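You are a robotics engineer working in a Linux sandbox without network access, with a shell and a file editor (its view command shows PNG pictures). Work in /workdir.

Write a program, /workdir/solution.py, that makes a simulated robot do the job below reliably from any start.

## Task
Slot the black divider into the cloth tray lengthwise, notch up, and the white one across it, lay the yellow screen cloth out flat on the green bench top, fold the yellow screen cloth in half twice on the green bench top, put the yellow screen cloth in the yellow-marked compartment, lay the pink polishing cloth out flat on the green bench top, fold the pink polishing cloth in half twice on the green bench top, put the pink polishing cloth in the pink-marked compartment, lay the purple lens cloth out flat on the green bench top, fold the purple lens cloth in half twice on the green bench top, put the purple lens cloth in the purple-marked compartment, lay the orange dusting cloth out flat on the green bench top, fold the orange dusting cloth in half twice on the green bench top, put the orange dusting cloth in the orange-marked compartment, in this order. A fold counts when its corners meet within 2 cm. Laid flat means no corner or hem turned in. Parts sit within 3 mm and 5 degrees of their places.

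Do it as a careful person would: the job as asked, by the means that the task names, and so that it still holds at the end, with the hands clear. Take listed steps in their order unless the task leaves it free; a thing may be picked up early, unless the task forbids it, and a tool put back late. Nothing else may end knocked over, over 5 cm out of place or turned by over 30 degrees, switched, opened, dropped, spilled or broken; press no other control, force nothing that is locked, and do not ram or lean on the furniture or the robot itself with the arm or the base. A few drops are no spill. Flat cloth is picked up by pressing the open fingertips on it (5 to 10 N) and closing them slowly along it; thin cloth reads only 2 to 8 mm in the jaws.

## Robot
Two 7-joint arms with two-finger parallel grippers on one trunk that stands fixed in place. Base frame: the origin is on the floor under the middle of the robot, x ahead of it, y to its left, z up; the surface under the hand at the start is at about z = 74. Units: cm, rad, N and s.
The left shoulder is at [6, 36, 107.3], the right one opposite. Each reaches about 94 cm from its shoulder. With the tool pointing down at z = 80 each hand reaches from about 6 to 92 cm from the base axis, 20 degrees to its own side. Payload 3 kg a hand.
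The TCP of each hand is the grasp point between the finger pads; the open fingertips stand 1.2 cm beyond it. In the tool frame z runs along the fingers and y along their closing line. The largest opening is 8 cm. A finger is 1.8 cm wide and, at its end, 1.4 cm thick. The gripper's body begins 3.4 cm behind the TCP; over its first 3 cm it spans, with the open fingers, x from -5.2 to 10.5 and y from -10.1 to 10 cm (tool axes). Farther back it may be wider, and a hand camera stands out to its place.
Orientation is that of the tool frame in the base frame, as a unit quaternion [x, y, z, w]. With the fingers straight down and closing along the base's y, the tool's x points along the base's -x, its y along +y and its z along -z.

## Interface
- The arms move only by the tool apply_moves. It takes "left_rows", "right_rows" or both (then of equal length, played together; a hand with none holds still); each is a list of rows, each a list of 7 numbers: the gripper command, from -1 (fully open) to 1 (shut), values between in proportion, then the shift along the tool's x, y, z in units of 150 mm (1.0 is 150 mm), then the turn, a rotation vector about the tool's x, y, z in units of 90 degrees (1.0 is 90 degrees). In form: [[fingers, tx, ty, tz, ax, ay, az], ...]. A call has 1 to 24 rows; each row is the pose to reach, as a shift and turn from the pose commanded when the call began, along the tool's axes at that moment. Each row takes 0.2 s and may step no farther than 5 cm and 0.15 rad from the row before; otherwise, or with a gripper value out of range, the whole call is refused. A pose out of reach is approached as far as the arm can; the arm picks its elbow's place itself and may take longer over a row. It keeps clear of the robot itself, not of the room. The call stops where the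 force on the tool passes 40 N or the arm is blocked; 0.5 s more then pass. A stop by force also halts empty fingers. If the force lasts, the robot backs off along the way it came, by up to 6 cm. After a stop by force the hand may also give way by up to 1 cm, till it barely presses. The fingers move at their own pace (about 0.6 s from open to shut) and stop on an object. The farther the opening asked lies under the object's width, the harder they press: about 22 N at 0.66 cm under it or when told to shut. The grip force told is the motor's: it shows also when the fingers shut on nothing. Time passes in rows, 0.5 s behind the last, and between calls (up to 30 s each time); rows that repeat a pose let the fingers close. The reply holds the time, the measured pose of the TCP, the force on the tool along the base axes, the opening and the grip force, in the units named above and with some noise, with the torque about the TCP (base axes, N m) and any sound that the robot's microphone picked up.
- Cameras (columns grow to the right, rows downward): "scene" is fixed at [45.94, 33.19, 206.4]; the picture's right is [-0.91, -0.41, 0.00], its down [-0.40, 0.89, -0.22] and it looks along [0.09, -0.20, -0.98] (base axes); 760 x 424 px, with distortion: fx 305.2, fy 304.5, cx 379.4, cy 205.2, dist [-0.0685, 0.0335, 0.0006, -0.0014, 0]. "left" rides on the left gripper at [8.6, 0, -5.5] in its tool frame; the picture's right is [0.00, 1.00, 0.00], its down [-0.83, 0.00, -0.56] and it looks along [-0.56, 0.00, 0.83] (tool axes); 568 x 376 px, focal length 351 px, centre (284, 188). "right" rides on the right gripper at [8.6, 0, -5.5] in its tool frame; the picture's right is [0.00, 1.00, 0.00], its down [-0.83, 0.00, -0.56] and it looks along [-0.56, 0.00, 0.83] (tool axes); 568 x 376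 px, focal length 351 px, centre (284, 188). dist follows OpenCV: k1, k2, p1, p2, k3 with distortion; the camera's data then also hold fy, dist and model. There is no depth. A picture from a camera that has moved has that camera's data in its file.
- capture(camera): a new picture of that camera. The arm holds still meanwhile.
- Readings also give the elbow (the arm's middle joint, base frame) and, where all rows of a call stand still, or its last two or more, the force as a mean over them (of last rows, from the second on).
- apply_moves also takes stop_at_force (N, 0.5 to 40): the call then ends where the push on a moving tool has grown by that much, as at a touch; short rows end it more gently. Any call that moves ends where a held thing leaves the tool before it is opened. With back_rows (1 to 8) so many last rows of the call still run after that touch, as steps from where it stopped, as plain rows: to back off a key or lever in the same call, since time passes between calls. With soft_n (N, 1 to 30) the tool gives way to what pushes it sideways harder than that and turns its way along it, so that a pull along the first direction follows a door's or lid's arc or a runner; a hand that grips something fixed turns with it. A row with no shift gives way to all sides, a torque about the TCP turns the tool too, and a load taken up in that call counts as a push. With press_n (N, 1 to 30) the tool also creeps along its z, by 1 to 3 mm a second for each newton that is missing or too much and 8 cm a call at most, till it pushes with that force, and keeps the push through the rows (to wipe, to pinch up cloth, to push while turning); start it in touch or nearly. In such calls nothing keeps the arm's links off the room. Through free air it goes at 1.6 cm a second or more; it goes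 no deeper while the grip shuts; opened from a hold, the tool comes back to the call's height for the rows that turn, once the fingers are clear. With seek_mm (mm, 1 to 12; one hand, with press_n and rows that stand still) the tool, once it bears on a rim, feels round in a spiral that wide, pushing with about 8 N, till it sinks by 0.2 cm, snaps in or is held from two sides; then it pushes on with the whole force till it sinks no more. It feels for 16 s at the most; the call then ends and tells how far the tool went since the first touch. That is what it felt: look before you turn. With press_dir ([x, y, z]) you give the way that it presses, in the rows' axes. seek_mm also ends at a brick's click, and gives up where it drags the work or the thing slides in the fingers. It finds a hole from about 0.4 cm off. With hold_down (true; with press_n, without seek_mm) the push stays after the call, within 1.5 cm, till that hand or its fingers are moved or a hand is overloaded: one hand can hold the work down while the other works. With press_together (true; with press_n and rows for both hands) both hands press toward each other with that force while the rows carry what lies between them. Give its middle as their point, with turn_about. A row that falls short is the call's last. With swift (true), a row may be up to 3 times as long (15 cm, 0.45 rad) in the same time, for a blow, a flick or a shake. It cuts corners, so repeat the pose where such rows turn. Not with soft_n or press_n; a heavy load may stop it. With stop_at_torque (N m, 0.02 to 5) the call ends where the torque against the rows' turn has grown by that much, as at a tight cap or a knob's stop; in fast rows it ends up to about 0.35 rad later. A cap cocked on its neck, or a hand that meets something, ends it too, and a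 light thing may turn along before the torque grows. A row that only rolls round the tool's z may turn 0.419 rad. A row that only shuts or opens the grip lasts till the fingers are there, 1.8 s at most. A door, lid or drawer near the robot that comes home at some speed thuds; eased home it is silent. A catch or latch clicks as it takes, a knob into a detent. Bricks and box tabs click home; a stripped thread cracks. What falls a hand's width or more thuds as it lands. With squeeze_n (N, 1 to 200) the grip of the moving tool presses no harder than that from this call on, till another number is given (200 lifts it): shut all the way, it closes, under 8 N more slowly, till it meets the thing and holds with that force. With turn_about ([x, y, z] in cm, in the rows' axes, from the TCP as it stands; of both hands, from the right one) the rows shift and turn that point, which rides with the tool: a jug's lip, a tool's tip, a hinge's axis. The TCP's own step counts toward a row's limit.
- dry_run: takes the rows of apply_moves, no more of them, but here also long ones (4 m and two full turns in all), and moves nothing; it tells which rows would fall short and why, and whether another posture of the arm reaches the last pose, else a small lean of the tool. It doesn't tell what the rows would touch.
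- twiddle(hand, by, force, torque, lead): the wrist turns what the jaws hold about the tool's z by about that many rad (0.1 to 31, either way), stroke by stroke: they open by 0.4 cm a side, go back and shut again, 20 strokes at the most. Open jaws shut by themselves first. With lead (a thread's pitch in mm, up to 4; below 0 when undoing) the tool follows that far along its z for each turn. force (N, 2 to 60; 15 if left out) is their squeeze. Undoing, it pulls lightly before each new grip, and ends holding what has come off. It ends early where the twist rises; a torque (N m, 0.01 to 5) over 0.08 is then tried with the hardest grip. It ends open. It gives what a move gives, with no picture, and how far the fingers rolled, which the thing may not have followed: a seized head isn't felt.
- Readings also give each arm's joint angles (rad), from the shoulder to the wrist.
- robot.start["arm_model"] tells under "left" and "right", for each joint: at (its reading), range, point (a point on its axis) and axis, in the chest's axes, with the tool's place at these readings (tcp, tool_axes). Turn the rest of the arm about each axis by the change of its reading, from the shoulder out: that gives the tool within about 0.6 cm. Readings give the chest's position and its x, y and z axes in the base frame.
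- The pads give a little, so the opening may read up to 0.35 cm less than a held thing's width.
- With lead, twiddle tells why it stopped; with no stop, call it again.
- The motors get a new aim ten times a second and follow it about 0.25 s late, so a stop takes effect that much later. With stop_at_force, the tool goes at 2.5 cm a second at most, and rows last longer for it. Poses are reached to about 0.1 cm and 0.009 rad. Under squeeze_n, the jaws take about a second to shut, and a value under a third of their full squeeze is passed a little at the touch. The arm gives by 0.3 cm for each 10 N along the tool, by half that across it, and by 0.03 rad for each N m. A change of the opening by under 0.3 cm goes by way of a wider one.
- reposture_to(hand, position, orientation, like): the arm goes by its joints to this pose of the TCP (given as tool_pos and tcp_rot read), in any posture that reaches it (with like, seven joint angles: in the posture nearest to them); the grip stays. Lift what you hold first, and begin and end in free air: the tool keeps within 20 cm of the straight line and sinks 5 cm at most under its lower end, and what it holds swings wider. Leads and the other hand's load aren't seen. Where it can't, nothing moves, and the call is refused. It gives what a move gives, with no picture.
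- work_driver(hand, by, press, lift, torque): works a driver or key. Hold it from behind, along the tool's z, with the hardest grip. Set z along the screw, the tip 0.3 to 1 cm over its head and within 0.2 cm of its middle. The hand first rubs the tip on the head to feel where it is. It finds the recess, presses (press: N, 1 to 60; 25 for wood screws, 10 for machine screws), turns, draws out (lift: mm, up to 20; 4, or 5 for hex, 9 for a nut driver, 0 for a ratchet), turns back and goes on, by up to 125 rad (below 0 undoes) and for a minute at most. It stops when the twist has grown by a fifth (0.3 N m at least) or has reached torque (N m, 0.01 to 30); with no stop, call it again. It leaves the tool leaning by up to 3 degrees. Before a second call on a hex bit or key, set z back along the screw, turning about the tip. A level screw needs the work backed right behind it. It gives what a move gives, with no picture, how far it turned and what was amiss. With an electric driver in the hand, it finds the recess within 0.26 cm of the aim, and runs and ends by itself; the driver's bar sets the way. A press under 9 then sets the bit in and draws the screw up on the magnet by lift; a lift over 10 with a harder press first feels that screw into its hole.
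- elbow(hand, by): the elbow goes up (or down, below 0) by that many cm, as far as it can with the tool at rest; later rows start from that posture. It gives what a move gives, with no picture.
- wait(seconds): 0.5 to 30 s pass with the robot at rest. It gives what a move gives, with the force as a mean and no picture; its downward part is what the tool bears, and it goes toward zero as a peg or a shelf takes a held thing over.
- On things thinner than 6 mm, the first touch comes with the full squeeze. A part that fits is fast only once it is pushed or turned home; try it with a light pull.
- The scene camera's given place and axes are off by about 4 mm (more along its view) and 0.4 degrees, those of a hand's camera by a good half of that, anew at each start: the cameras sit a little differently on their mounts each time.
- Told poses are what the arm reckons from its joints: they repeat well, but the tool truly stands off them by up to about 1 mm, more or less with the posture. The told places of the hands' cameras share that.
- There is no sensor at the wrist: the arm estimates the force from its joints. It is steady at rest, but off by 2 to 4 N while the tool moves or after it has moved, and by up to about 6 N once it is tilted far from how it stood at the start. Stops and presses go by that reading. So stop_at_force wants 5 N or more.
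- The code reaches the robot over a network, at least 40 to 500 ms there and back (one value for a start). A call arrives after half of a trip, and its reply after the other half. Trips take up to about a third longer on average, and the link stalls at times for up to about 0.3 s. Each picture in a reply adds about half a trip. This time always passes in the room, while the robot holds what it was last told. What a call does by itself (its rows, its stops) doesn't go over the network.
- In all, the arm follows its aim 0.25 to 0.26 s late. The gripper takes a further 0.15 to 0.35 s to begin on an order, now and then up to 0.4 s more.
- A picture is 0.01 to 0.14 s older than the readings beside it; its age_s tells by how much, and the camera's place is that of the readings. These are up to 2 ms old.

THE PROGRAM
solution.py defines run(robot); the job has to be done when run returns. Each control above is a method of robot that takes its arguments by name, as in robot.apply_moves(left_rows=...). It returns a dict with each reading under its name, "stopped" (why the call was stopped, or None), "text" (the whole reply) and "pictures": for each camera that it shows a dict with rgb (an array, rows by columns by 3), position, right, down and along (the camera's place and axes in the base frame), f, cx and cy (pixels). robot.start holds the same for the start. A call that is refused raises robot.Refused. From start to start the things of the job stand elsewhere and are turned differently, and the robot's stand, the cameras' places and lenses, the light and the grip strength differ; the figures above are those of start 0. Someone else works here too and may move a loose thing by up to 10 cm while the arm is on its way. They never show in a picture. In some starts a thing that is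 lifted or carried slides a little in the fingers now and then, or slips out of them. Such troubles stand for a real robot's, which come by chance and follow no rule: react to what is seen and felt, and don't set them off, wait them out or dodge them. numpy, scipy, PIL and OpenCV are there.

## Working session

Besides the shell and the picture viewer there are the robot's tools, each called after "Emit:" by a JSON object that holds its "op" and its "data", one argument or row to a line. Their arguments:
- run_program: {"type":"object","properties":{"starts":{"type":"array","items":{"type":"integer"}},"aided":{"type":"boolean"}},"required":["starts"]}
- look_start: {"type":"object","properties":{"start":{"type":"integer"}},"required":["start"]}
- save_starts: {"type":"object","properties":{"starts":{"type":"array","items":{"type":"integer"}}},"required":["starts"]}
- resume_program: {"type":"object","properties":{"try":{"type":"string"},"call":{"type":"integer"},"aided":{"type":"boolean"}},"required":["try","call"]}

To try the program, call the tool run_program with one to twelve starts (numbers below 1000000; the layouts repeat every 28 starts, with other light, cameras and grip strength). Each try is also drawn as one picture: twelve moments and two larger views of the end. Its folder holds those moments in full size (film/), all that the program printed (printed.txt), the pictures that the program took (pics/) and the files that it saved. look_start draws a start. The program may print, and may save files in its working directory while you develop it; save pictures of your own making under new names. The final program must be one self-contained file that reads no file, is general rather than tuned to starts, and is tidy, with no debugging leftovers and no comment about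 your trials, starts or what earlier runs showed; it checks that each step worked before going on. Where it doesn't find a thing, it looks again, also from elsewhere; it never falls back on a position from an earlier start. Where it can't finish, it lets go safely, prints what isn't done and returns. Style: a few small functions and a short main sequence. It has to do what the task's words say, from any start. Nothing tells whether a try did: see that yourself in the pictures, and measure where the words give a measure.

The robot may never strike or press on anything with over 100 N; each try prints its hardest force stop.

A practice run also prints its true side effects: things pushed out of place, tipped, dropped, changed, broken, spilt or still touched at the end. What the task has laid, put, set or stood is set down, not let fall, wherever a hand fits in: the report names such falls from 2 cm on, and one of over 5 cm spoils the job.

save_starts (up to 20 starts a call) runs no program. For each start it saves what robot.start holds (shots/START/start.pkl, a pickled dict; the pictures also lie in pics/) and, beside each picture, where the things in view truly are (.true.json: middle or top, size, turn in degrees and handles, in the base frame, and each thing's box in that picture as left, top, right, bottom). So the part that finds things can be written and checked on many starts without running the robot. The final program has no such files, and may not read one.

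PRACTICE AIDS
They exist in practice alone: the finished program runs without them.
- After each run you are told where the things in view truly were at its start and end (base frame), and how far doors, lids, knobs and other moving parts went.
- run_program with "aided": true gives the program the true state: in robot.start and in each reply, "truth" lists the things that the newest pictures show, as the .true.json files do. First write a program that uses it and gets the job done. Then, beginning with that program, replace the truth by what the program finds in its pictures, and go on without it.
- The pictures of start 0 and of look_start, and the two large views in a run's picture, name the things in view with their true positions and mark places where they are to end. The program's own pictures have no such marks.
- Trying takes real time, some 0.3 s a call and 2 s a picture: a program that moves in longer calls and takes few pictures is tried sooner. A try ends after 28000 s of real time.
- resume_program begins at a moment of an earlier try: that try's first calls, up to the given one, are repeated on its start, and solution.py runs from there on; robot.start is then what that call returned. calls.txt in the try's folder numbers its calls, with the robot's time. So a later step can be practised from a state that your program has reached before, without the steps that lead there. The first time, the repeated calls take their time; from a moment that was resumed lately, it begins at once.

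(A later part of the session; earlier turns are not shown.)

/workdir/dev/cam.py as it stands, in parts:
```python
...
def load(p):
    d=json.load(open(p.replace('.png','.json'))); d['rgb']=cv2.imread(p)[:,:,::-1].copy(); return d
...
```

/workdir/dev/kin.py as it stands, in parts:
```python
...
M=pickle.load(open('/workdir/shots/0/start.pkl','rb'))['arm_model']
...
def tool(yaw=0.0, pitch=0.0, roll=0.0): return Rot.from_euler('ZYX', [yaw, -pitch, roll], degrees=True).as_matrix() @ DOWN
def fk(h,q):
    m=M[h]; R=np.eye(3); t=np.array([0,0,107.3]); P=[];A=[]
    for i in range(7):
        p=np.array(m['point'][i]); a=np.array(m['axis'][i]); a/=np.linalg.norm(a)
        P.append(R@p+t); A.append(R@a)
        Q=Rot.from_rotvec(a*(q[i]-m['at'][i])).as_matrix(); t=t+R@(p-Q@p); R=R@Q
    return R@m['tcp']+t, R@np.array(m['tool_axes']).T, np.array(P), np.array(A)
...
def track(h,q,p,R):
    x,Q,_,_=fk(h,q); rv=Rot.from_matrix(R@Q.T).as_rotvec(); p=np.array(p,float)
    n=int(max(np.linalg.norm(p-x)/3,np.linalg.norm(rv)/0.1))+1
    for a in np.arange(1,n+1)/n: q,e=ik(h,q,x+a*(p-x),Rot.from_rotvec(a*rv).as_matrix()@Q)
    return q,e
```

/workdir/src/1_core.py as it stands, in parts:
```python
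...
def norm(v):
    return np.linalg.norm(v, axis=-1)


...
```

```bash
cd /workdir; ls; ls dev dev/src_old runs 2>/dev/null | head -120; cat /tmp/t1.py
```

```text
__pycache__
dev
pics
runs
shots
solution.py
src
start0
view
dev:
base0.py
build.sh
cam.py
cl0.py
cl1.py
cl2.py
e1.py
e2.py
e3.py
e4.py
e5.py
kin.py
last.sh
m1.py
m2.py
mock.py
mont.py
showhang.py
showrec.py
src_old
sum.sh
vis0.py
x.py

dev/src_old:
1_core.py
2_vision.py
3_tray.py
4_cloth.py
9_dbg.py

runs:
003_start0
004_start0
005_start0
006_start0
006_start1
006_start3
006_start6
007_start0
007_start12
007_start17
008_start0
008_start1
008_start12
008_start17
009_start0
009_start1
009_start12
009_start17
010_start0
010_start12
010_start17
011_start0
011_start1
011_start12
011_start17
011_start3
011_start6
012_start1
012_start17
012_start3
013_start32
013_start35
013_start38
013_start49
013_start50
014_start50
015_start50
016_start50
017_start50
018_start50
019_start50
020_start50
021_start50
022_start50
023_start50
024_start50
025_start50
026_start50
027_start50
028_start50
029_start50
030_start32
030_start38
030_start49
030_start57
030_start61
030_start68
exec(open('/workdir/dev/mock.py').read())
Mock.elbow=lambda s,hand,by: s.s
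H=[e for s in (1,3) for e in pickle.load(open(f'/workdir/runs/012_start{s}/hang.pkl','rb'))]
shapes=[]
for e in H:
    sh=np.mgrid[-13:13:0.3,-13:13:0.3,-36:-4:0.3].reshape(3,-1).T; g=np.r_[HANG_AXIS,HANG_Z]
    miss=[]
    for i,turn in ((1,-60),(2,-30),(4,30),(6,90)):
        p=e['views'][i]['pic']; m=cv2.drawContours(np.zeros((376,568),np.uint8),[max(contours(tint_mask(p,'yellow',True)),key=cv2.contourArea)],0,1,-1)
        miss.append(beside(p,m,g+turned(sh,-SIDE[e['holder']]*turn)))
    a,b=np.sort(miss,0).swapaxes(0,1); miss=np.maximum(a[-2],b[-1])
    mg=miss[np.argmin(sh[:,2]+3*miss)]+.3; shapes.append((sh[miss<mg],mg))
def box(x0,x1,y0,y1):
    c=np.array([[x0,y0],[x1,y0],[x1,y1],[x0,y1],[x0,y0]]); return np.float32(np.vstack([np.linspace(c[i],c[i+1],100) for i in range(4)]))
real_shape=hanging_shape; covered=lambda *a: False
for off in (-10,0,10):
    print('off',off); rig=Rig(Mock()); tray=np.array([45,-31.+off]); marks=dict(zip(COLOURS,tray+np.array([[-8.7,8.2],[8.7,8.2],[-8.7,-8.2],[8.7,-8.2]])))
    site=Site(marks); y=site.work[1]; see_marks=lambda p: marks
    seq=[shapes[0],shapes[1]] if off else [shapes[0],shapes[0],shapes[1]]
    hanging_mask=lambda p,c: np.ones((376,568),np.uint8); beside=lambda p,m,x: np.array([10.*(x[:,2]<HANG_Z+seq[0][0][:,2].min())]*2)
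    hanging_shape=lambda *a: (real_shape(*a),seq.pop(0))[1]
    m=marks['purple']; O=[box(50,68,off+35,off+55),box(32.5,57.5,y,y+14),box(32.5,57.5,y-12.5,y+12.5),box(34,59,y-8,y+4.8),box(34,46.8,y-8,y+4.8),box(m[0]-6.4,m[0]+6.4,m[1]-6.4,m[1]+6.4)]
    see_cloth=lambda p,c,*a: O.pop(0) if c=='purple' else None
    do_cloth(rig,site,'purple'); set_down(rig,site); print(rig.state['t'])
```

```bash
cd /workdir; cat dev/kin.py dev/mock.py; awk '{print}' runs/030_start32/trace.txt | cut -c1-260 | sed -n '1,14p'
```

```text
import numpy as np, pickle
from scipy.spatial.transform import Rotation as Rot
M=pickle.load(open('/workdir/shots/0/start.pkl','rb'))['arm_model']
DOWN=np.diag([-1.,1,-1])
def tool(yaw=0.0, pitch=0.0, roll=0.0): return Rot.from_euler('ZYX', [yaw, -pitch, roll], degrees=True).as_matrix() @ DOWN
def fk(h,q):
    m=M[h]; R=np.eye(3); t=np.array([0,0,107.3]); P=[];A=[]
    for i in range(7):
        p=np.array(m['point'][i]); a=np.array(m['axis'][i]); a/=np.linalg.norm(a)
        P.append(R@p+t); A.append(R@a)
        Q=Rot.from_rotvec(a*(q[i]-m['at'][i])).as_matrix(); t=t+R@(p-Q@p); R=R@Q
    return R@m['tcp']+t, R@np.array(m['tool_axes']).T, np.array(P), np.array(A)
def ik(h,q,p,R,it=30):
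    q=np.array(q,float); lim=np.array(M[h]['range'])
    for _ in range(it):
        x,Q,P,A=fk(h,q); e=np.r_[(p-x)/100,Rot.from_matrix(R@Q.T).as_rotvec()*0.3]
        if np.abs(e).max()<2e-4: break
        J=np.vstack([np.cross(A,x-P).T/100,A.T*0.3])
        free=np.ones(7)
        for _ in range(3):
            Jf=J*free; dq=Jf.T@np.linalg.solve(Jf@Jf.T+1e-4*np.eye(6),e)
            bad=((q<=lim[:,0]+1e-6)&(dq<0))|((q>=lim[:,1]-1e-6)&(dq>0))
            if not bad.any(): break
            free[bad]=0
        q=np.clip(q+dq*min(1,0.2/np.abs(dq).max()),lim[:,0],lim[:,1])
    return q,np.abs(e).max()*100
def track(h,q,p,R):
    x,Q,_,_=fk(h,q); rv=Rot.from_matrix(R@Q.T).as_rotvec(); p=np.array(p,float)
    n=int(max(np.linalg.norm(p-x)/3,np.linalg.norm(rv)/0.1))+1
    for a in np.arange(1,n+1)/n: q,e=ik(h,q,x+a*(p-x),Rot.from_rotvec(a*rv).as_matrix()@Q)
    return q,e
"""Kinematic stand-in: checks row limits, reach and Python errors of the motion routines."""
import sys,pickle,os; sys.path.insert(0,'/workdir/dev')
import kin, cam
import numpy as np
from scipy.spatial.transform import Rotation as Rot
class Mock:
    class Refused(Exception): pass
    def __init__(s):
        s.start=pickle.load(open('/workdir/shots/0/start.pkl','rb')); s.s={k:v for k,v in s.start.items() if k!='pictures'}; s.s['text']=''; s.pics=[]
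    def apply_moves(s,**k):
        st=dict(s.s)
        for h in ('left','right'):
            rows=k.get(h+'_rows')
            if rows is None: continue
            assert 1<=len(rows)<=24; n=len(rows)
            p0=np.array(st[h+'_tool_pos']); R0=Rot.from_quat(st[h+'_tcp_rot']).as_matrix(); p,R=p0,R0; q=st[h+'_joint angles']; worst=0
            for r in rows:
                assert np.isfinite(r).all()
                p2=p0+R0@np.array(r[1:4])*15; R2=R0@Rot.from_rotvec(np.array(r[4:])*np.pi/2).as_matrix()
                assert np.linalg.norm(p2-p)<5 and Rot.from_matrix(R.T@R2).magnitude()<0.15,(p2-p,Rot.from_matrix(R.T@R2).magnitude())
                p,R=p2,R2; q,e=kin.ik(h,q,p,R); worst=max(worst,e)
            if worst>0.3: print('  short',h,round(worst,1),p,q,[f.function for f in __import__('inspect').stack()[4:6]])
            st[h+'_tool_pos']=p; st[h+'_tcp_rot']=Rot.from_matrix(R).as_quat(); st[h+'_joint angles']=q; st[h+'_width']=max(0.2,4*(1-rows[-1][0]))
        st['t']=round(st['t']+0.2*n+0.8,1); st['stopped']=None; s.s=st; return st
    def capture(s,camera): return {'pictures':{camera:s.pics.pop(0) if s.pics else s.start['pictures'][camera]}}
os.chdir('/tmp'); exec(open('/workdir/solution.py').read())
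2.2 r [ 42.68 -30.46 114.86   8.97 -24.77   0.21   8.01] F[0.5 1.1 0.2] q[ 0.11 -0.3   0.04  2.15  0.01  1.73 -0.02] l [ 44.02  37.95 106.   -60.41   0.31  -0.08   8.01] F[-0.1  2.2  1.3] q[ 0.25 -0.53 -0.28  2.6  -0.16  1.05 -0.98] {} 
4.2 r [ 43.7  -33.46 116.77  57.01 -25.26   0.45   8.01] F[-0.5  2.4  0.4] q[ 0.21 -0.37  0.02  2.19 -0.29  1.65 -0.74] l [ 44.03  37.99 106.01 -59.59  -0.31   0.08   8.01] F[-2.5  0.3 -0.3] q[ 0.24 -0.52 -0.28  2.6  -0.16  1.05 -0.96] {} 
6.3 r [ 44.11 -31.58 106.92   6.28 -24.88  -0.26   8.01] F[-1.  -0.4  1.5] q[ 0.1  -0.22  0.02  2.27  0.    1.52  0.  ] l [ 44.    38.   106.03 -60.1   -0.21   0.14   8.01] F[-0.7 -0.1  1. ] q[ 0.24 -0.53 -0.28  2.6  -0.16  1.05 -0.96] {} 
8.4 r [ 43.28 -29.5  116.73 -42.86 -24.98   0.12   8.01] F[ 0.7 -0.1 -0.6] q[-0.   -0.38  0.01  2.2   0.3   1.64  0.73] l [ 44.04  38.02 105.99 -60.1    0.26   0.02   8.01] F[-2.7 -0.4 -0.3] q[ 0.25 -0.53 -0.28  2.6  -0.16  1.05 -0.97] {} 
12.2 l [ 23.64 -27.59 110.89  -9.53   1.95   0.05   8.01] F[-2.   1.4 -0.4] q[ 0.74  0.4   0.7   1.53 -0.3   1.3   1.31] r [ 43.93 -59.92 106.15  60.26   0.24  -0.27   8.01] F[0.2 0.9 0.7] q[ 0.04 -0.34 -0.58  2.4  -0.21  1.03 -1.45] {} 
14.4 l [ 37.29 -17.55 102.76 -59.74   2.32  -0.12   8.01] F[-1.5 -0.8 -0.4] q[ 0.35  0.31  0.75  1.88 -0.25  1.    0.16] r [ 43.99 -59.99 105.9   59.59  -0.14   0.21   8.01] F[-0.6  0.6  0.6] q[ 0.04 -0.33 -0.57  2.4  -0.21  1.03 -1.44] {} 
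16.6 l [  52.64  -10.78  110.93 -109.95    2.1     0.21    8.01] F[-2.1 -0.4 -1. ] q[ 0.13  0.42  0.8   1.54 -0.28  1.28 -0.96] r [ 44.07 -60.01 106.02  60.    -0.14   0.21   8.01] F[ 1.  -0.6  0.8] q[ 0.04 -0.33 -0.58  2.4  -0.21  1.04 -1.44] {} 
20.4 r [ 52.95 -10.04 111.5   12.76  -4.49   0.04   8.01] F[-0.4  0.8 -0.7] q[ 0.32 -0.02  0.18  1.96  0.03  1.28  0.26] l [ 44.05  37.94 106.15 -59.75   0.01  -0.26   8.01] F[-1.8  0.7 -0.9] q[-0.4  -0.53  0.33  2.59  0.19  1.06 -1.25] {} 
22.2 r [58.92  4.09 99.57  9.06  0.11 -0.12  8.01] F[ 0.7  0.1 -0.3] q[ 0.45  0.43  0.23  1.69 -0.11  1.04  0.56] {} 
24.5 r [ 50.24   0.22 109.9   16.8   -0.03  -0.23   8.01] F[0.6 0.7 0.7] q[ 0.42  0.06  0.27  1.93 -0.02  1.16  0.41] l [ 43.96  38.06 105.98 -60.16  -0.07   0.36   8.01] F[-1.4  0.3 -0.7] q[-0.4  -0.54  0.33  2.6   0.19  1.05 -1.26] {} 
25.9 r [64.68  1.77 99.72 10.1  -0.09  0.24  8.01] F[-0.1  1.5  0.5] q[ 0.41  0.54  0.2   1.51 -0.11  1.1   0.46] {} 
30.2 l [ 53.34  35.31 118.72 -10.02 -25.27  -0.13   8.01] F[-2.7 -0.7 -0.2] q[-0.56  0.03  0.61  1.7  -0.07  1.86 -0.13] r [ 44.09 -59.93 106.04  60.1    0.3   -0.17   8.01] F[-0.3 -0.2  0. ] q[-0.13 -0.31 -0.41  2.41 -0.14  1.02 -1.5 ] {} 
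33.7 l [59.24 16.69 76.6  -0.11 -0.11 -0.    5.51] F[-2.5 -1.  -0.1] q[-0.14  0.67  0.45  2.09 -0.59  0.51  0.74] {} 
38.1 l [59.36 16.72 75.38 -0.11 -0.11 -0.    5.49] F[-1.8  0.5  0.6] q[-0.13  0.7   0.43  2.08 -0.6   0.49  0.75] {'stop_at_force': 5} stopped in row 19 (left hand): the force on the tool changed by as much as was asked; the commanded pose now lies on the row'
```

```bash
cd /workdir; cat runs/030_start32/log.txt | cut -c1-200 | sed -n '30,100p'; ls runs/030_start32; python3 - <<'P'
import pickle
s=pickle.load(open('/workdir/shots/0/start.pkl','rb'))
print(s['text'][:3000])
P
```

```text
   elbow 94.8 left [-0.866, 0.099, 1.374] [-0.866, 0.099, 1.374]
   bars white [(array([74.1 ,  6.88]), 100.16659927368164, 32.12541003303778)]
   bars white [(array([74.01,  6.81]), 100.2364559173584, 32.16563119698673)]
   notch 124.65 0.4 0.0
divider white left [74.01  6.81] 100.24 [-0.17  0.24]
  took 0.36
    lifted 104.9 [73.33 10.72 84.95] F [-1.   0.3 -1. ] ([74.1, 6.7, 84.5], -80.0, 0) [45.0, -31.0]
   elbow 109.1 left [-0.401, 0.52, 1.525] [-0.134, 0.157, 1.107]
   marks {'pink': array([ 53.85, -22.58]), 'purple': array([ 36.45, -39.03])}
  tray [ 45.16 -30.81] 0.07
    over 111.8 [ 44.98 -26.48  82.62] F [-1.7  0.   0.5] ([45.0, -30.6, 81.9], -90.0, 3) [45.0, -31.0]
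    dipped 113.4 [ 45.25 -26.46  80.11] F [0.2 4.2 0.4] ([45.3, -30.6, 79.5], -90.0, 1) [45.0, -31.0]
    level 114.9 [ 45.02 -26.83  79.01] F [-1.2  0.2 -1.1] ([45.0, -31.0, 78.6], -90.0, 2) [45.0, -31.0]
    down 117.4 [ 45.06 -26.84  76.83] F [-3.7 -1.1 -1. ] ([45.1, -31.0, 76.4], -90.0, 1) [45.0, -31.0]
    pressed True 0.02 122.8 [ 45.17 -26.86  79.02] F [-1.1 -0.2 -0.7] ([45.1, -31.1, 76.1], -90.0, 0) [45.0, -31.0]
DONE white 124.6
   pinch 145.8 0.14 [75.87] [(1.5, 0.36)]
   grips 0.36 [ 4.9 -2.3 -0.5]
  hang left t 165.2 low -26.6 margin 0.3
   aim turn 22 corner [ 1.9 -0.5 -0.9] drops [-0.6  6.3 22.7 27. ]
   grips 0.18 [ 2.1  0.  -1. ]
   grips 0.18 [ 2.  0. -1.]
  hang right t 192.9 low -31.1 margin 0.3
   aim turn -31 corner [-4.7  2.9  4.5] drops [-1.  19.1 21.8 31.6]
   grips 0.21 [-4.6  3.   4.5]
   grips 0.18 [5.1 0.7 6.1] 0.18 [ 1.8  0.  -1. ]
   corners hanging [[19.1, 15.7, 103.1], [35.5, 28.5, 90.5], [46.1, 35.8, 95.9], [27.0, 25.4, 83.8]]
   elbow 224.6 right [-0.625, -0.679, 0.962] [0.075, -0.436, 0.206]
 survey yellow lay t 224.6 area 398 (0.66, 76.0) [10.6 14.9 24.  24.8 25.2 35.6]
  hem flaw 0.8 [56.34 21.47] [32.77 13.62]
   pinch 238.5 0.14 [75.47, 75.43] [(2.0, 0.26), (3.6, 0.26)]
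   grips 0.26 [ 1.6 -0.2  2.9] 0.23 [2.1 0.8 2.6]
   grips 0.26 [ 1.6 -0.3  2.8] 0.23 [2.  0.8 2.6]
   corners hanging [[31.5, -9.7, 81.3], [56.1, -8.6, 81.7], [57.2, -9.6, 100.3], [32.4, -9.0, 100.5]]
 survey yellow lay t 258.3 area 548 (0.9, 74.9) [18.7 18.9 24.9 25.2 30.7 32. ]
  hem flaw 1.5 [57.26 17.01] [32.33 17.46]
   pinch 274.7 0.14 [75.55, 75.45] [(4.0, 0.0), (6.8, 0.23)]
   grips 0.0 [ 1.3 -0.4  3.9] 0.23 [ 1.8 -0.7  3.7]
MISHAP 275.6 ('yellow',) the cloth is not in the fingers
   pinch 299.3 0.14 [75.41] [(5.2, 0.21)]
   grips 0.21 [-2.4 -3.1 13.2]
  hang left t 319.1 low -17.6 margin 0.4
   aim turn -98 corner [-0.6 -0.6  1.7] drops [13.2 15.8 16.  17.8]
   grips 0.18 [ 1.7 -0.1  0.7]
   grips 0.18 [ 1.7 -0.   0.7]
  hang right t 351.5 low -30.5 margin 0.65
   aim turn 79 corner [ 4.8 -1.   5.7] drops [ 0.6 18.2 21.9 30.8]
   grips 0.18 [ 4.6 -0.4  6.1]
   grips 0.18 [4.6 0.3 6.1] 0.18 [1.4 0.  0.7]
   corners hanging [[37.5, 29.7, 90.3], [45.3, 35.8, 95.9], [29.5, 21.0, 84.6], [19.6, 16.0, 101.4]]
 survey yellow lay t 378.8 area 370 (0.62, 76.7) [11.8 13.1 23.1 24.9 25.1 32.7]
  hem flaw 1.2 [57.29 19.94] [33.22 14.5 ]
   pinch 391.7 0.14 [75.49, 75.5] [(3.0, 0.26), (4.1, 0.26)]
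   grips 0.26 [ 1.8 -0.7  2.6] 0.26 [2.1 0.3 2.9]
   grips 0.23 [ 1.9 -0.7  2.6] 0.26 [2.  0.4 2.8]
   corners hanging [[57.4, -9.1, 81.3], [57.5, -9.1, 100.5], [32.4, -9.4, 100.2], [32.5, -9.0, 81.3]]
 survey yellow lay t 411.6 area 550 (0.87, 75.6) [19.2 19.2 24.7 25.3 31.5 31.5]
  hem flaw 1.2 [57.78 16.9 ] [32.59 16.82]
   pinch 427.3 0.14 [75.58, 75.57] [(2.1, 0.21), (4.0, 0.26)]
   grips 0.21 [1.  1.  3.9] 0.26 [ 1.3 -0.4  3.8]
   grips 0.18 [ 1.5 -0.4  5.6] 0.26 [ 1.6 -0.5  5.5]
   corners hanging [[57.7, -9.1, 84.4], [57.2, -9.4, 97.5], [32.7, -10.2, 97.6], [32.5, -10.5, 84.6]]
 survey yellow lay t 447.9 area 453 (0.74, 75.6) [12.6 12.7 25.  25.3 28.  28.2]
  hem flaw 1.7 [33.92 -1.76] [58.8  0.1]
   pinch 460.7 0.14 [75.45, 75.51] [(3.0, 0.26), (3.8, 0.26)]
   grips 0.26 [1.8 0.8 2.7] 0.26 [ 2.  -0.6  2.8]
   grips 0.26 [1.8 0.8 2.6] 0.26 [ 2.1 -0.6  2.8]
   corners hanging [[57.6, 23.4, 100.5], [57.1, 23.5, 81.7], [33.0, 22.6, 81.9], [32.2, 23.6, 100.4]]
   elbow 481.9 left [-0.403, -0.016, 1.176] [-0.401, -0.009, 1.178]
 survey yellow lay t 481.9 area 556 (0.88, 75.5) [19.  19.1 24.8 25.1 31.2 31.6]
  hem flaw 0.5 [57.35 19.3 ] [32.73 19.5 ]
calls.txt
film
film.png
log.txt
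pics
printed.txt
rec.pkl
solution.py
trace.txt
views.pkl
t: 0.0
left_tool_pos: [50.36, 11.35, 99.9]
left_tcp_rot: [-0.001, 1.0, 0.0, -0.001]
left_force: [0.0, 0.0, 0.0]
left_moment: [0.0, 0.0, 0.0]
left_width: 8.0
left_grasp_force: 0.1
left_joint angles: [0.374, -0.028, 0.133, 2.3, 0.005, 0.869, 0.504]
left_elbow: [12.41, 32.28, 139.11]
right_tool_pos: [47.69, -31.64, 100.4]
right_tcp_rot: [-0.001, 1.0, 0.0, 0.0]
right_force: [0.0, 0.0, 0.0]
right_moment: [0.0, 0.0, 0.0]
right_width: 8.0
right_grasp_force: 0.0
right_joint angles: [0.024, -0.298, 0.08, 2.58, 0.031, 0.859, 0.08]
right_elbow: [4.61, -35.39, 139.9]
chest position: [-0.0, 0.0, 107.3]
chest axes: [[1.0, 0.0004, 0.0], [-0.0004, 1.0, 0.0], [0.0, 0.0, 1.0]]
```

```bash
cd /workdir; tail -45 runs/029_start50/solution.py; cat runs/029_start50/log.txt | cut -c1-200; cut -c1-230 runs/029_start50/trace.txt | head -20
```

```text
    both = pair(edge + inward * (depth - gap / 2 - 1.2 * np.radians(roll)), 0, yaw, span, lean, gap)
    for h, p in both.items():
        p[5] = roll * np.sign(turned(towards(p[3]), 90) @ inward); p[2] = z[h] + thick - gap / 2 * np.radians(roll)
    return both
def pinch_end(rig, edge, inward, yaw, span, depth, thick=0.3, deeper=0.1, shots=1):
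    g0 = depth + 0.8
    carry(rig, [edge_pair(edge, inward, yaw, span, depth, g0, thick, dict(left=TOUCH_Z + h, right=TOUCH_Z + h)) for h in (4, 1.6, .6)])
    T = touch(rig, SIDE); stay(rig, SIDE)
    z = {h: rig.place(h)[2] - deeper - edge_pair(edge, inward, yaw, span, depth, g0, thick, dict(left=0, right=0))[h][2] for h in SIDE}
    for _ in range(3):
        g = min(g0, max(rig.width(h) for h in SIDE))
        ways = [edge_pair(edge, inward, yaw, span, depth, x, thick, z) for x in np.linspace(g, 0.03, int(g / .34) + 1)]
        if not quiet(rig, {h: [w[h] for w in ways] for h in SIDE}, hold=2): break
        z = {h: z[h] + .04 for h in SIDE}
    log('edge', depth, T, fz(rig, SIDE))
def elbow(rig):
    for h in SIDE:
        q = rig.state[h + '_joint angles']
        if abs(q[2]) > .8:
            t = rig.state['t']; rig.state = rig.robot.elbow(hand=h, by=30); log('elbow', h, q, rig.state[h + '_joint angles'], rig.state['t'] - t)
def run(robot):
    rig = Rig(robot); NOW['col'] = 'yellow'; work = np.array([48, 13.])
    try:
        for k, depth in enumerate((3.5,)):
            o = survey(rig, 'yellow', work)
            nl, nr, fr, fl = box_along(o, -35); over = -(nl + fl - nr - fr) / 2; u = unit(over)
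            l, r = nl + 2 * unit(fl - nl), fl - 2.2 * unit(fl - nl)
            edge = (l + r) / 2; span = norm(l - r); yaw = heading(r - l)
            carry(rig, [pair(edge, TOUCH_Z + 12, yaw, span + 8, 15, 4)]); elbow(rig)
            pinch_end(rig, edge, u, yaw, span, depth, thick=.33, deeper=.15)
            shot(rig, 'left', 'p'); shot(rig, 'right', 'p')
            m = edge + depth * u
            carry(rig, [pair(m + u, TOUCH_Z + 3, yaw, span, 15)], pace=1.5)
            grips(rig, SIDE); corners(rig, 'up'); shot(rig, 'left', 'up'); shot(rig, 'right', 'up')
        run_ = norm(over) - 2 * depth
        carry(rig, [pair(m + a * u, TOUCH_Z + h, yaw, span, 15) for a, h in ((.3 * run_, 7), (.55 * run_, 7.5), (.8 * run_, 5), (run_ - 1, 2.2), (run_ - .7, 1.1))], pace=2)
        grips(rig, SIDE); corners(rig, 'over'); shot(rig, 'left', 'over'); shot(rig, 'right', 'over')
        carry(rig, [pair(m + (run_ - .7 + a) * u, TOUCH_Z + 1.1, yaw, span, 15, g) for a, g in ((0, 1), (0, 2), (.5, 3), (1, 4), (1.5, 5), (2, 5), (2.5, 5))], pace=2)
        shot(rig, 'left', 'open'); shot(rig, 'right', 'open'); corners(rig, 'open')
        carry(rig, [pair(m + (run_ - .7 + a) * u, TOUCH_Z + h, yaw, span, 15, 5) for a, h in ((8, 1.1), (8, 1.1), (8.5, 4))], pace=1); corners(rig, 'swept')
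        shot(rig, 'left', 'off'); shot(rig, 'right', 'off')
        carry(rig, [pair(work, TOUCH_Z + 14, yaw, span + 14, 15, 4)])
        o = survey(rig, 'yellow', work); misshape(o, 12.5, 12.5)
    except Exception:
        log(traceback.format_exc())
 survey yellow  t 499.5 area 323 (0.52, 75.4) [ 0.6  0.8 24.9 25.1 25.2 25.4]
edge 3.5 [('8 ', 75.62, -0.1), ('10', 75.53, 0.4)] [(75.62, 1.8, 0.48), (75.58, 1.0, 0.22)]
   grips 0.48 [2.  0.2 0.6] 0.22 [-9.2 -0.1  4. ]
   corners up [[37.0, 5.5, 74.7], [37.5, 5.3, 74.5], [49.0, 22.4, 76.6], [48.8, 22.7, 77.1]]
   grips 0.5 [1.8 0.2 0.6] 0.22 [-9.1  0.1  4.1]
   corners over [[37.0, 5.4, 74.7], [37.5, 5.3, 74.5], [39.5, 8.7, 74.9], [39.3, 8.9, 75.3]]
   corners open [[37.0, 5.3, 74.6], [37.4, 5.3, 74.4], [39.1, 7.7, 76.1], [38.2, 6.5, 76.0]]
   corners swept [[36.9, 5.2, 74.3], [37.4, 5.3, 74.1], [36.3, 3.7, 75.9], [36.0, 3.6, 74.9]]
 survey yellow  t 535.1 area 169 (0.28, 75.9) [0.5 1.  1.9 2.3 2.3 2.6]
  shape [13.28 12.81 13.29 12.87] blunt 0.71 ragged 0.56
499.5 l [ 48.03  12.62 109.92 -89.82 -28.15   0.04   7.99] F[-2.1  0.9  0.5] q[ 0.27 -0.05  0.39  2.04 -0.37  1.47 -0.82] r [ 45.09 -23.05  96.03  80.34   0.22   0.26   7.99] F[-1.  -0.8 -0.5] q[-0.07 -0.25  0.4   2.64  0.15  0.74
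503.4 l [ 49.33  27.4   87.25 -35.21  14.76  -0.14   4.01] F[-1.9  0.7  0. ] q[ 0.1   0.05  0.16  2.71  0.55  0.17 -0.89] r [ 62.98  17.99  87.16 144.79  15.12  -0.15   4.01] F[-0.2 -0.3 -0.9] q[ 0.47  1.18  0.52  0.81 -0.23  1.29
506.2 l [ 52.01  24.12  76.02 -34.54  15.06  -3.53   4.3 ] F[-1.9  0.1 -0.6] q[-0.13  0.52  0.41  2.52  0.49 -0.09 -0.9 ] r [ 58.96  19.21  76.02 145.15  15.04   3.53   4.3 ] F[ 1.2  0.6 -1.2] q[ 0.53  1.32  0.49  0.82 -0.26  1.18
508.4 l [ 52.05  24.11  75.62 -34.55  15.02  -3.41   4.3 ] F[-2.4  1.1 -0.1] q[-0.13  0.53  0.41  2.52  0.49 -0.1  -0.9 ] {'stop_at_force': 5} stopped in row 8 (left hand): the force on the tool changed by as much as was asked; th
511.1 r [ 58.99  19.26  75.53 145.06  14.96   3.4    4.3 ] F[0.9 0.9 0.4] q[ 0.5   1.35  0.56  0.81 -0.34  1.19 -1.72] {'stop_at_force': 5} stopped in row 10 (right hand): the force on the tool changed by as much as was asked; the
514.8 l [ 50.84  22.44  75.62 -34.75  14.94  -8.03   0.48] F[-1.   0.4  1.8] q[-0.24  0.54  0.52  2.52  0.48 -0.05 -0.91] r [ 57.72  17.61  75.58 145.12  15.11   7.68   0.22] F[0.4 2.2 1. ] q[ 0.48  1.31  0.55  0.88 -0.33  1.24 -1
517.0 l [ 50.1   21.55  78.21 -34.84  14.86  -0.16   0.48] F[-0.6 -0.9 -1.3] q[ 0.07  0.41  0.31  2.59  0.53 -0.11 -0.8 ] r [ 57.08  16.65  78.11 144.85  14.65   0.55   0.22] F[-0.4 -0.6 -1.8] q[ 0.35  1.11  0.59  1.25 -0.34  0.97
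520.8 l [ 40.54   7.83  76.35 -35.41  15.24   0.28   0.5 ] F[-3.4 -1.1  4.7] q[ 0.63  0.47  0.19  2.62  0.58 -0.24 -0.42] r [ 47.64   3.1   76.51 145.06  15.    -0.22   0.22] F[0.4 1.4 5.4] q[ 0.05  0.77  0.63  2.04 -0.35  0.56 -1
525.3 l [ 39.21   5.97  76.12 -34.73  14.87  -0.17   4.99] F[-2.1  2.5 -0.3] q[ 0.71  0.47  0.16  2.6   0.63 -0.23 -0.39] r [ 46.     0.96  76.03 145.48  15.23   0.16   5.02] F[-0.3  0.3 -1.3] q[ 0.01  0.74  0.64  2.13 -0.35  0.52
528.4 l [ 35.7    0.84  79.17 -34.77  15.02   0.12   4.99] F[-2.3  0.3 -0.9] q[ 1.21  0.39 -0.15  2.58  0.77 -0.09 -0.3 ] r [ 42.61  -3.96  79.15 144.89  15.09  -0.05   5.02] F[ 0.  -0.7 -1.1] q[-0.16  0.57  0.75  2.36 -0.3   0.47
532.0 l [ 38.92  19.51  89.25 -35.24  15.05   0.08   3.96] F[-2.3  1.   0.8] q[ 1.22 -0.29 -1.    2.92 -0.84  0.19  0.41] r [ 57.18   6.54  89.22 145.    15.12   0.19   3.96] F[ 2.1  0.4 -0.8] q[ 0.03  0.76  0.73  1.66 -0.28  0.98
535.1 l [ 47.96  12.66 109.96 -89.64 -27.99   0.09   7.97] F[-1.5 -0.2  1.3] q[ 1.81 -0.11 -1.11  2.03 -0.46  1.51 -0.74] r [ 44.92 -22.91  95.95  79.86   0.12  -0.4    7.97] F[-2.3 -0.1 -1.7] q[-0.34 -0.3   0.69  2.65  0.28  0.74
```

```bash
cd /workdir; cat > /tmp/lay.py <<'P'
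import json,glob,numpy as np,cv2
img=np.full((900,1300,3),255,np.uint8)
def px(p): return (int(1250-(p[1]+25)*10),int(880-(p[0]-20)*10))
cols={'yellow':(0,200,220),'pink':(180,120,255),'purple':(160,0,120),'orange':(0,120,255)}
first=True
for s in range(28):
    f=glob.glob(f'/workdir/shots/{s}/pics/*scene*.true.json')
    if not f: continue
    T=json.load(open(f[0])); T=T if isinstance(T,list) else T.get('things',T)
    if first: print([ (t['name'],list(t.keys())) for t in T][:3]); print([t['name'] for t in T]); first=False
    tray=[t for t in T if t['name'].startswith('cloth tray')][0]; ty=tray['centre'][1]
    for t in T:
        n=t['name'].split()[0]
        if n in cols and 'own_corners' in t:
            c=np.array(t['own_corners'])[:,:2]-[0,ty]
            h=cv2.convexHull(np.array([px(p) for p in c])); cv2.polylines(img,[h],True,cols[n],1)
        elif 'stand' in t['name'] or t is tray:
            c=np.array(t.get('centre',t.get('top')))[:2]-[0,ty]; sz=t['size']; a=np.radians(t.get('yaw',0)); R=np.array([[np.cos(a),-np.sin(a)],[np.sin(a),np.cos(a)]])
            b=[c+R@np.array([i*sz[0]/2,j*sz[1]/2]) for i,j in((1,1),(1,-1),(-1,-1),(-1,1))]
            cv2.polylines(img,[np.array([px(p) for p in b])],True,(0,0,0),1)
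for x in range(30,101,10): cv2.line(img,px((x,-25)),px((x,100)),(200,200,200)); cv2.putText(img,str(x),px((x,99)),0,.6,0)
for y in range(-20,100,10): cv2.line(img,px((24,y)),px((102,y)),(200,200,200)); cv2.putText(img,str(y),px((21,y)),0,.6,0)
cv2.imwrite('/workdir/view/a.png',cv2.resize(img,None,fx=.65,fy=.65,interpolation=cv2.INTER_AREA))
P
python3 /tmp/lay.py
```

```text
[('black divider', ['name', 'centre', 'size', 'yaw', 'tilt', 'foot_top_z', 'box']), ('white divider', ['name', 'centre', 'size', 'yaw', 'tilt', 'foot_top_z', 'box']), ('yellow screen cloth', ['name', 'centre', 'corners', 'top_z', 'own_corners', 'lies_open', 'box'])]
['black divider', 'white divider', 'yellow screen cloth', 'green bench top', 'yellow-marked compartment', 'pink polishing cloth', 'pink-marked compartment', 'purple lens cloth', 'purple-marked compartment', 'orange dusting cloth', 'orange-marked compartment', 'cloth tray', 'divider stand']
```

View /workdir/view/a.png

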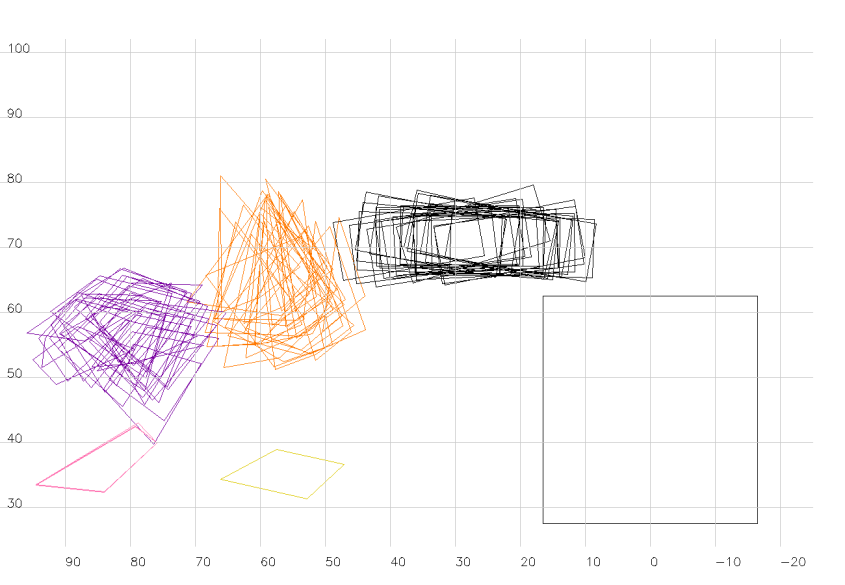

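```bash
cd /workdir; cat > dev/clear.py <<'P'
import sys; sys.path.insert(0,'/workdir/dev')
import kin,re,numpy as np
np.set_printoptions(precision=2,suppress=True,linewidth=200)
def links(h,q):
    x,R,P,A=kin.fk(h,q); e=P[3]; w=P[5]
    return np.linspace(e,w,12), np.linspace(w,x-R[:,2]*14,6)
def clear(ql,qr):
    a,b=links('left',ql),links('right',qr)
    d=lambda u,v: np.linalg.norm(u[:,None]-v,axis=-1).min()
    return min(d(a[0],b[0]),d(a[0],b[1]),d(a[1],b[0]))
def parse(f):
    for l in open(f):
        yield float(l.split()[0]),{('left' if m[0]=='l' else 'right'):(np.array(m[1].split(),float),np.array(m[2].split(),float)) for m in re.findall(r'([lr]) \[([^\]]*)\] F\[[^\]]*\] q\[([^\]]*)\]',l)}
if __name__=='__main__':
    x,R,P,A=kin.fk('left',kin.M['left']['at']); print(P)
    Q={}
    for t,d in parse(sys.argv[1]):
        out=''
        for h,(p,q) in d.items():
            if h in Q:
                q2,e=kin.track(h,Q[h],p[:3],kin.tool(*p[3:6])); dev=np.linalg.norm(kin.fk(h,q2)[2][3]-kin.fk(h,q)[2][3])
                out+=f' {h[0]} {p[:5].round().astype(int)} q{q[:4]} dev {dev:.0f}'
            Q[h]=q
        if float(sys.argv[2])<=t<=float(sys.argv[3]) and len(d)==2: print(t,out,'clear %.0f'%clear(Q['left'],Q['right']))
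P
python3 dev/clear.py runs/029_start50/trace.txt 0 1000;  python3 dev/clear.py runs/030_start38/trace.txt 190 255 | tail -n +8
```

```text
[[  6.    36.   107.3 ]
 [  6.    36.   107.3 ]
 [  5.19  36.32 138.89]
 [ 12.39  32.31 139.11]
 [ 42.7   15.54 120.59]
 [ 42.7   15.54 120.59]
 [ 50.39  11.3  109.88]]
499.5  clear 33
503.4  l [ 49  27  87 -35  15] q[0.1  0.05 0.16 2.71] dev 0 r [ 63  18  87 145  15] q[0.47 1.18 0.52 0.81] dev 0 clear 26
506.2  l [ 52  24  76 -35  15] q[-0.13  0.52  0.41  2.52] dev 2 r [ 59  19  76 145  15] q[0.53 1.32 0.49 0.82] dev 0 clear 19
514.8  l [ 51  22  76 -35  15] q[-0.24  0.54  0.52  2.52] dev 0 r [ 58  18  76 145  15] q[0.48 1.31 0.55 0.88] dev 0 clear 19
517.0  l [ 50  22  78 -35  15] q[0.07 0.41 0.31 2.59] dev 0 r [ 57  17  78 145  15] q[0.35 1.11 0.59 1.25] dev 0 clear 20
520.8  l [ 41   8  76 -35  15] q[0.63 0.47 0.19 2.62] dev 1 r [ 48   3  77 145  15] q[0.05 0.77 0.63 2.04] dev 0 clear 20
525.3  l [ 39   6  76 -35  15] q[0.71 0.47 0.16 2.6 ] dev 0 r [ 46   1  76 145  15] q[0.01 0.74 0.64 2.13] dev 0 clear 20
528.4  l [ 36   1  79 -35  15] q[ 1.21  0.39 -0.15  2.58] dev 0 r [ 43  -4  79 145  15] q[-0.16  0.57  0.75  2.36] dev 0 clear 19
532.0  l [ 39  20  89 -35  15] q[ 1.22 -0.29 -1.    2.92] dev 4 r [ 57   7  89 145  15] q[0.03 0.76 0.73 1.66] dev 0 clear 32
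535.1  l [ 48  13 110 -90 -28] q[ 1.81 -0.11 -1.11  2.03] dev 0 r [ 45 -23  96  80   0] q[-0.34 -0.3   0.69  2.65] dev 0 clear 33
193.8  l [ 50  13 108 -90  15] q[-0.48 -0.31  0.83  2.29] dev 0 r [ 50 -13 108  90  15] q[-0.05 -0.23  0.44  2.31] dev 0 clear 37
200.6  l [  60   34  102 -181    3] q[ 1.77 -0.62 -1.57  2.08] dev 17 r [ 34  34 102   1   3] q[0.77 0.83 0.72 1.13] dev 1 clear 16
202.5  l [  60   34  102 -182    3] q[ 1.77 -0.74 -1.54  2.08] dev 3 r [ 34  35 102  -2   3] q[0.84 0.9  0.69 0.98] dev 0 clear 15
206.5  l [  59   11   76 -182    3] q[ 2.65 -1.08 -2.15  1.91] dev 1 r [33 12 76 -2  3] q[0.43 0.69 0.56 2.15] dev 1 clear 25
211.3  l [  59    2   81 -182    3] q[ 2.77 -1.12 -2.03  1.79] dev 1 r [33  3 81 -2  3] q[0.21 0.41 0.67 2.45] dev 0 clear 26
215.3  l [ 45  12 110 -90 -28] q[ 2.04 -0.32 -1.21  2.07] dev 0 r [ 40 -22  96  45   0] q[-0.02 -0.41  0.45  2.78] dev 3 clear 32
220.3  l [  53   22   76 -164    3] q[ 2.27 -0.99 -2.1   2.25] dev 0 r [32 16 76 16  3] q[0.55 0.74 0.53 2.04] dev 2 clear 25
232.1  l [  53   22   75 -164    3] q[ 2.28 -1.   -2.11  2.24] dev 0 r [32 16 75 16  3] q[0.56 0.74 0.51 2.04] dev 0 clear 25
233.1  l [  53   21   78 -164    3] q[ 2.26 -0.97 -2.04  2.25] dev 0 r [32 15 78 16  3] q[0.51 0.67 0.55 2.08] dev 0 clear 24
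236.1  l [  56   11  103 -164    3] q[ 2.25 -0.79 -1.55  2.  ] dev 0 r [ 35   5 103  16   3] q[ 0.07 -0.16  0.87  2.3 ] dev 1 clear 23
239.2  l [  56   -5  103 -180    3] q[ 2.82 -0.88 -1.77  1.63] dev 0 r [ 34  -5 103   0   3] q[ 0.09 -0.48  0.74  2.56] dev 0 clear 23
240.9  l [  56   -5  103 -180    3] q[ 2.82 -0.88 -1.77  1.63] dev 0 r [ 34  -5 103   0   3] q[ 0.09 -0.48  0.73  2.56] dev 0 clear 23
245.1  l [  56   20   76 -180    3] q[ 2.36 -1.03 -2.1   2.13] dev 0 r [34 20 76  0  3] q[0.53 0.86 0.6  1.85] dev 0 clear 22
249.7  l [  56   29   81 -180    3] q[ 2.09 -0.92 -1.99  2.24] dev 0 r [34 29 81  0  3] q[0.66 0.95 0.64 1.52] dev 0 clear 20
253.5  l [ 45  12 110 -90 -28] q[ 1.68 -0.17 -0.92  2.09] dev 2 r [ 40 -22  96  45   0] q[-0.24 -0.47  0.68  2.77] dev 29 clear 32
```

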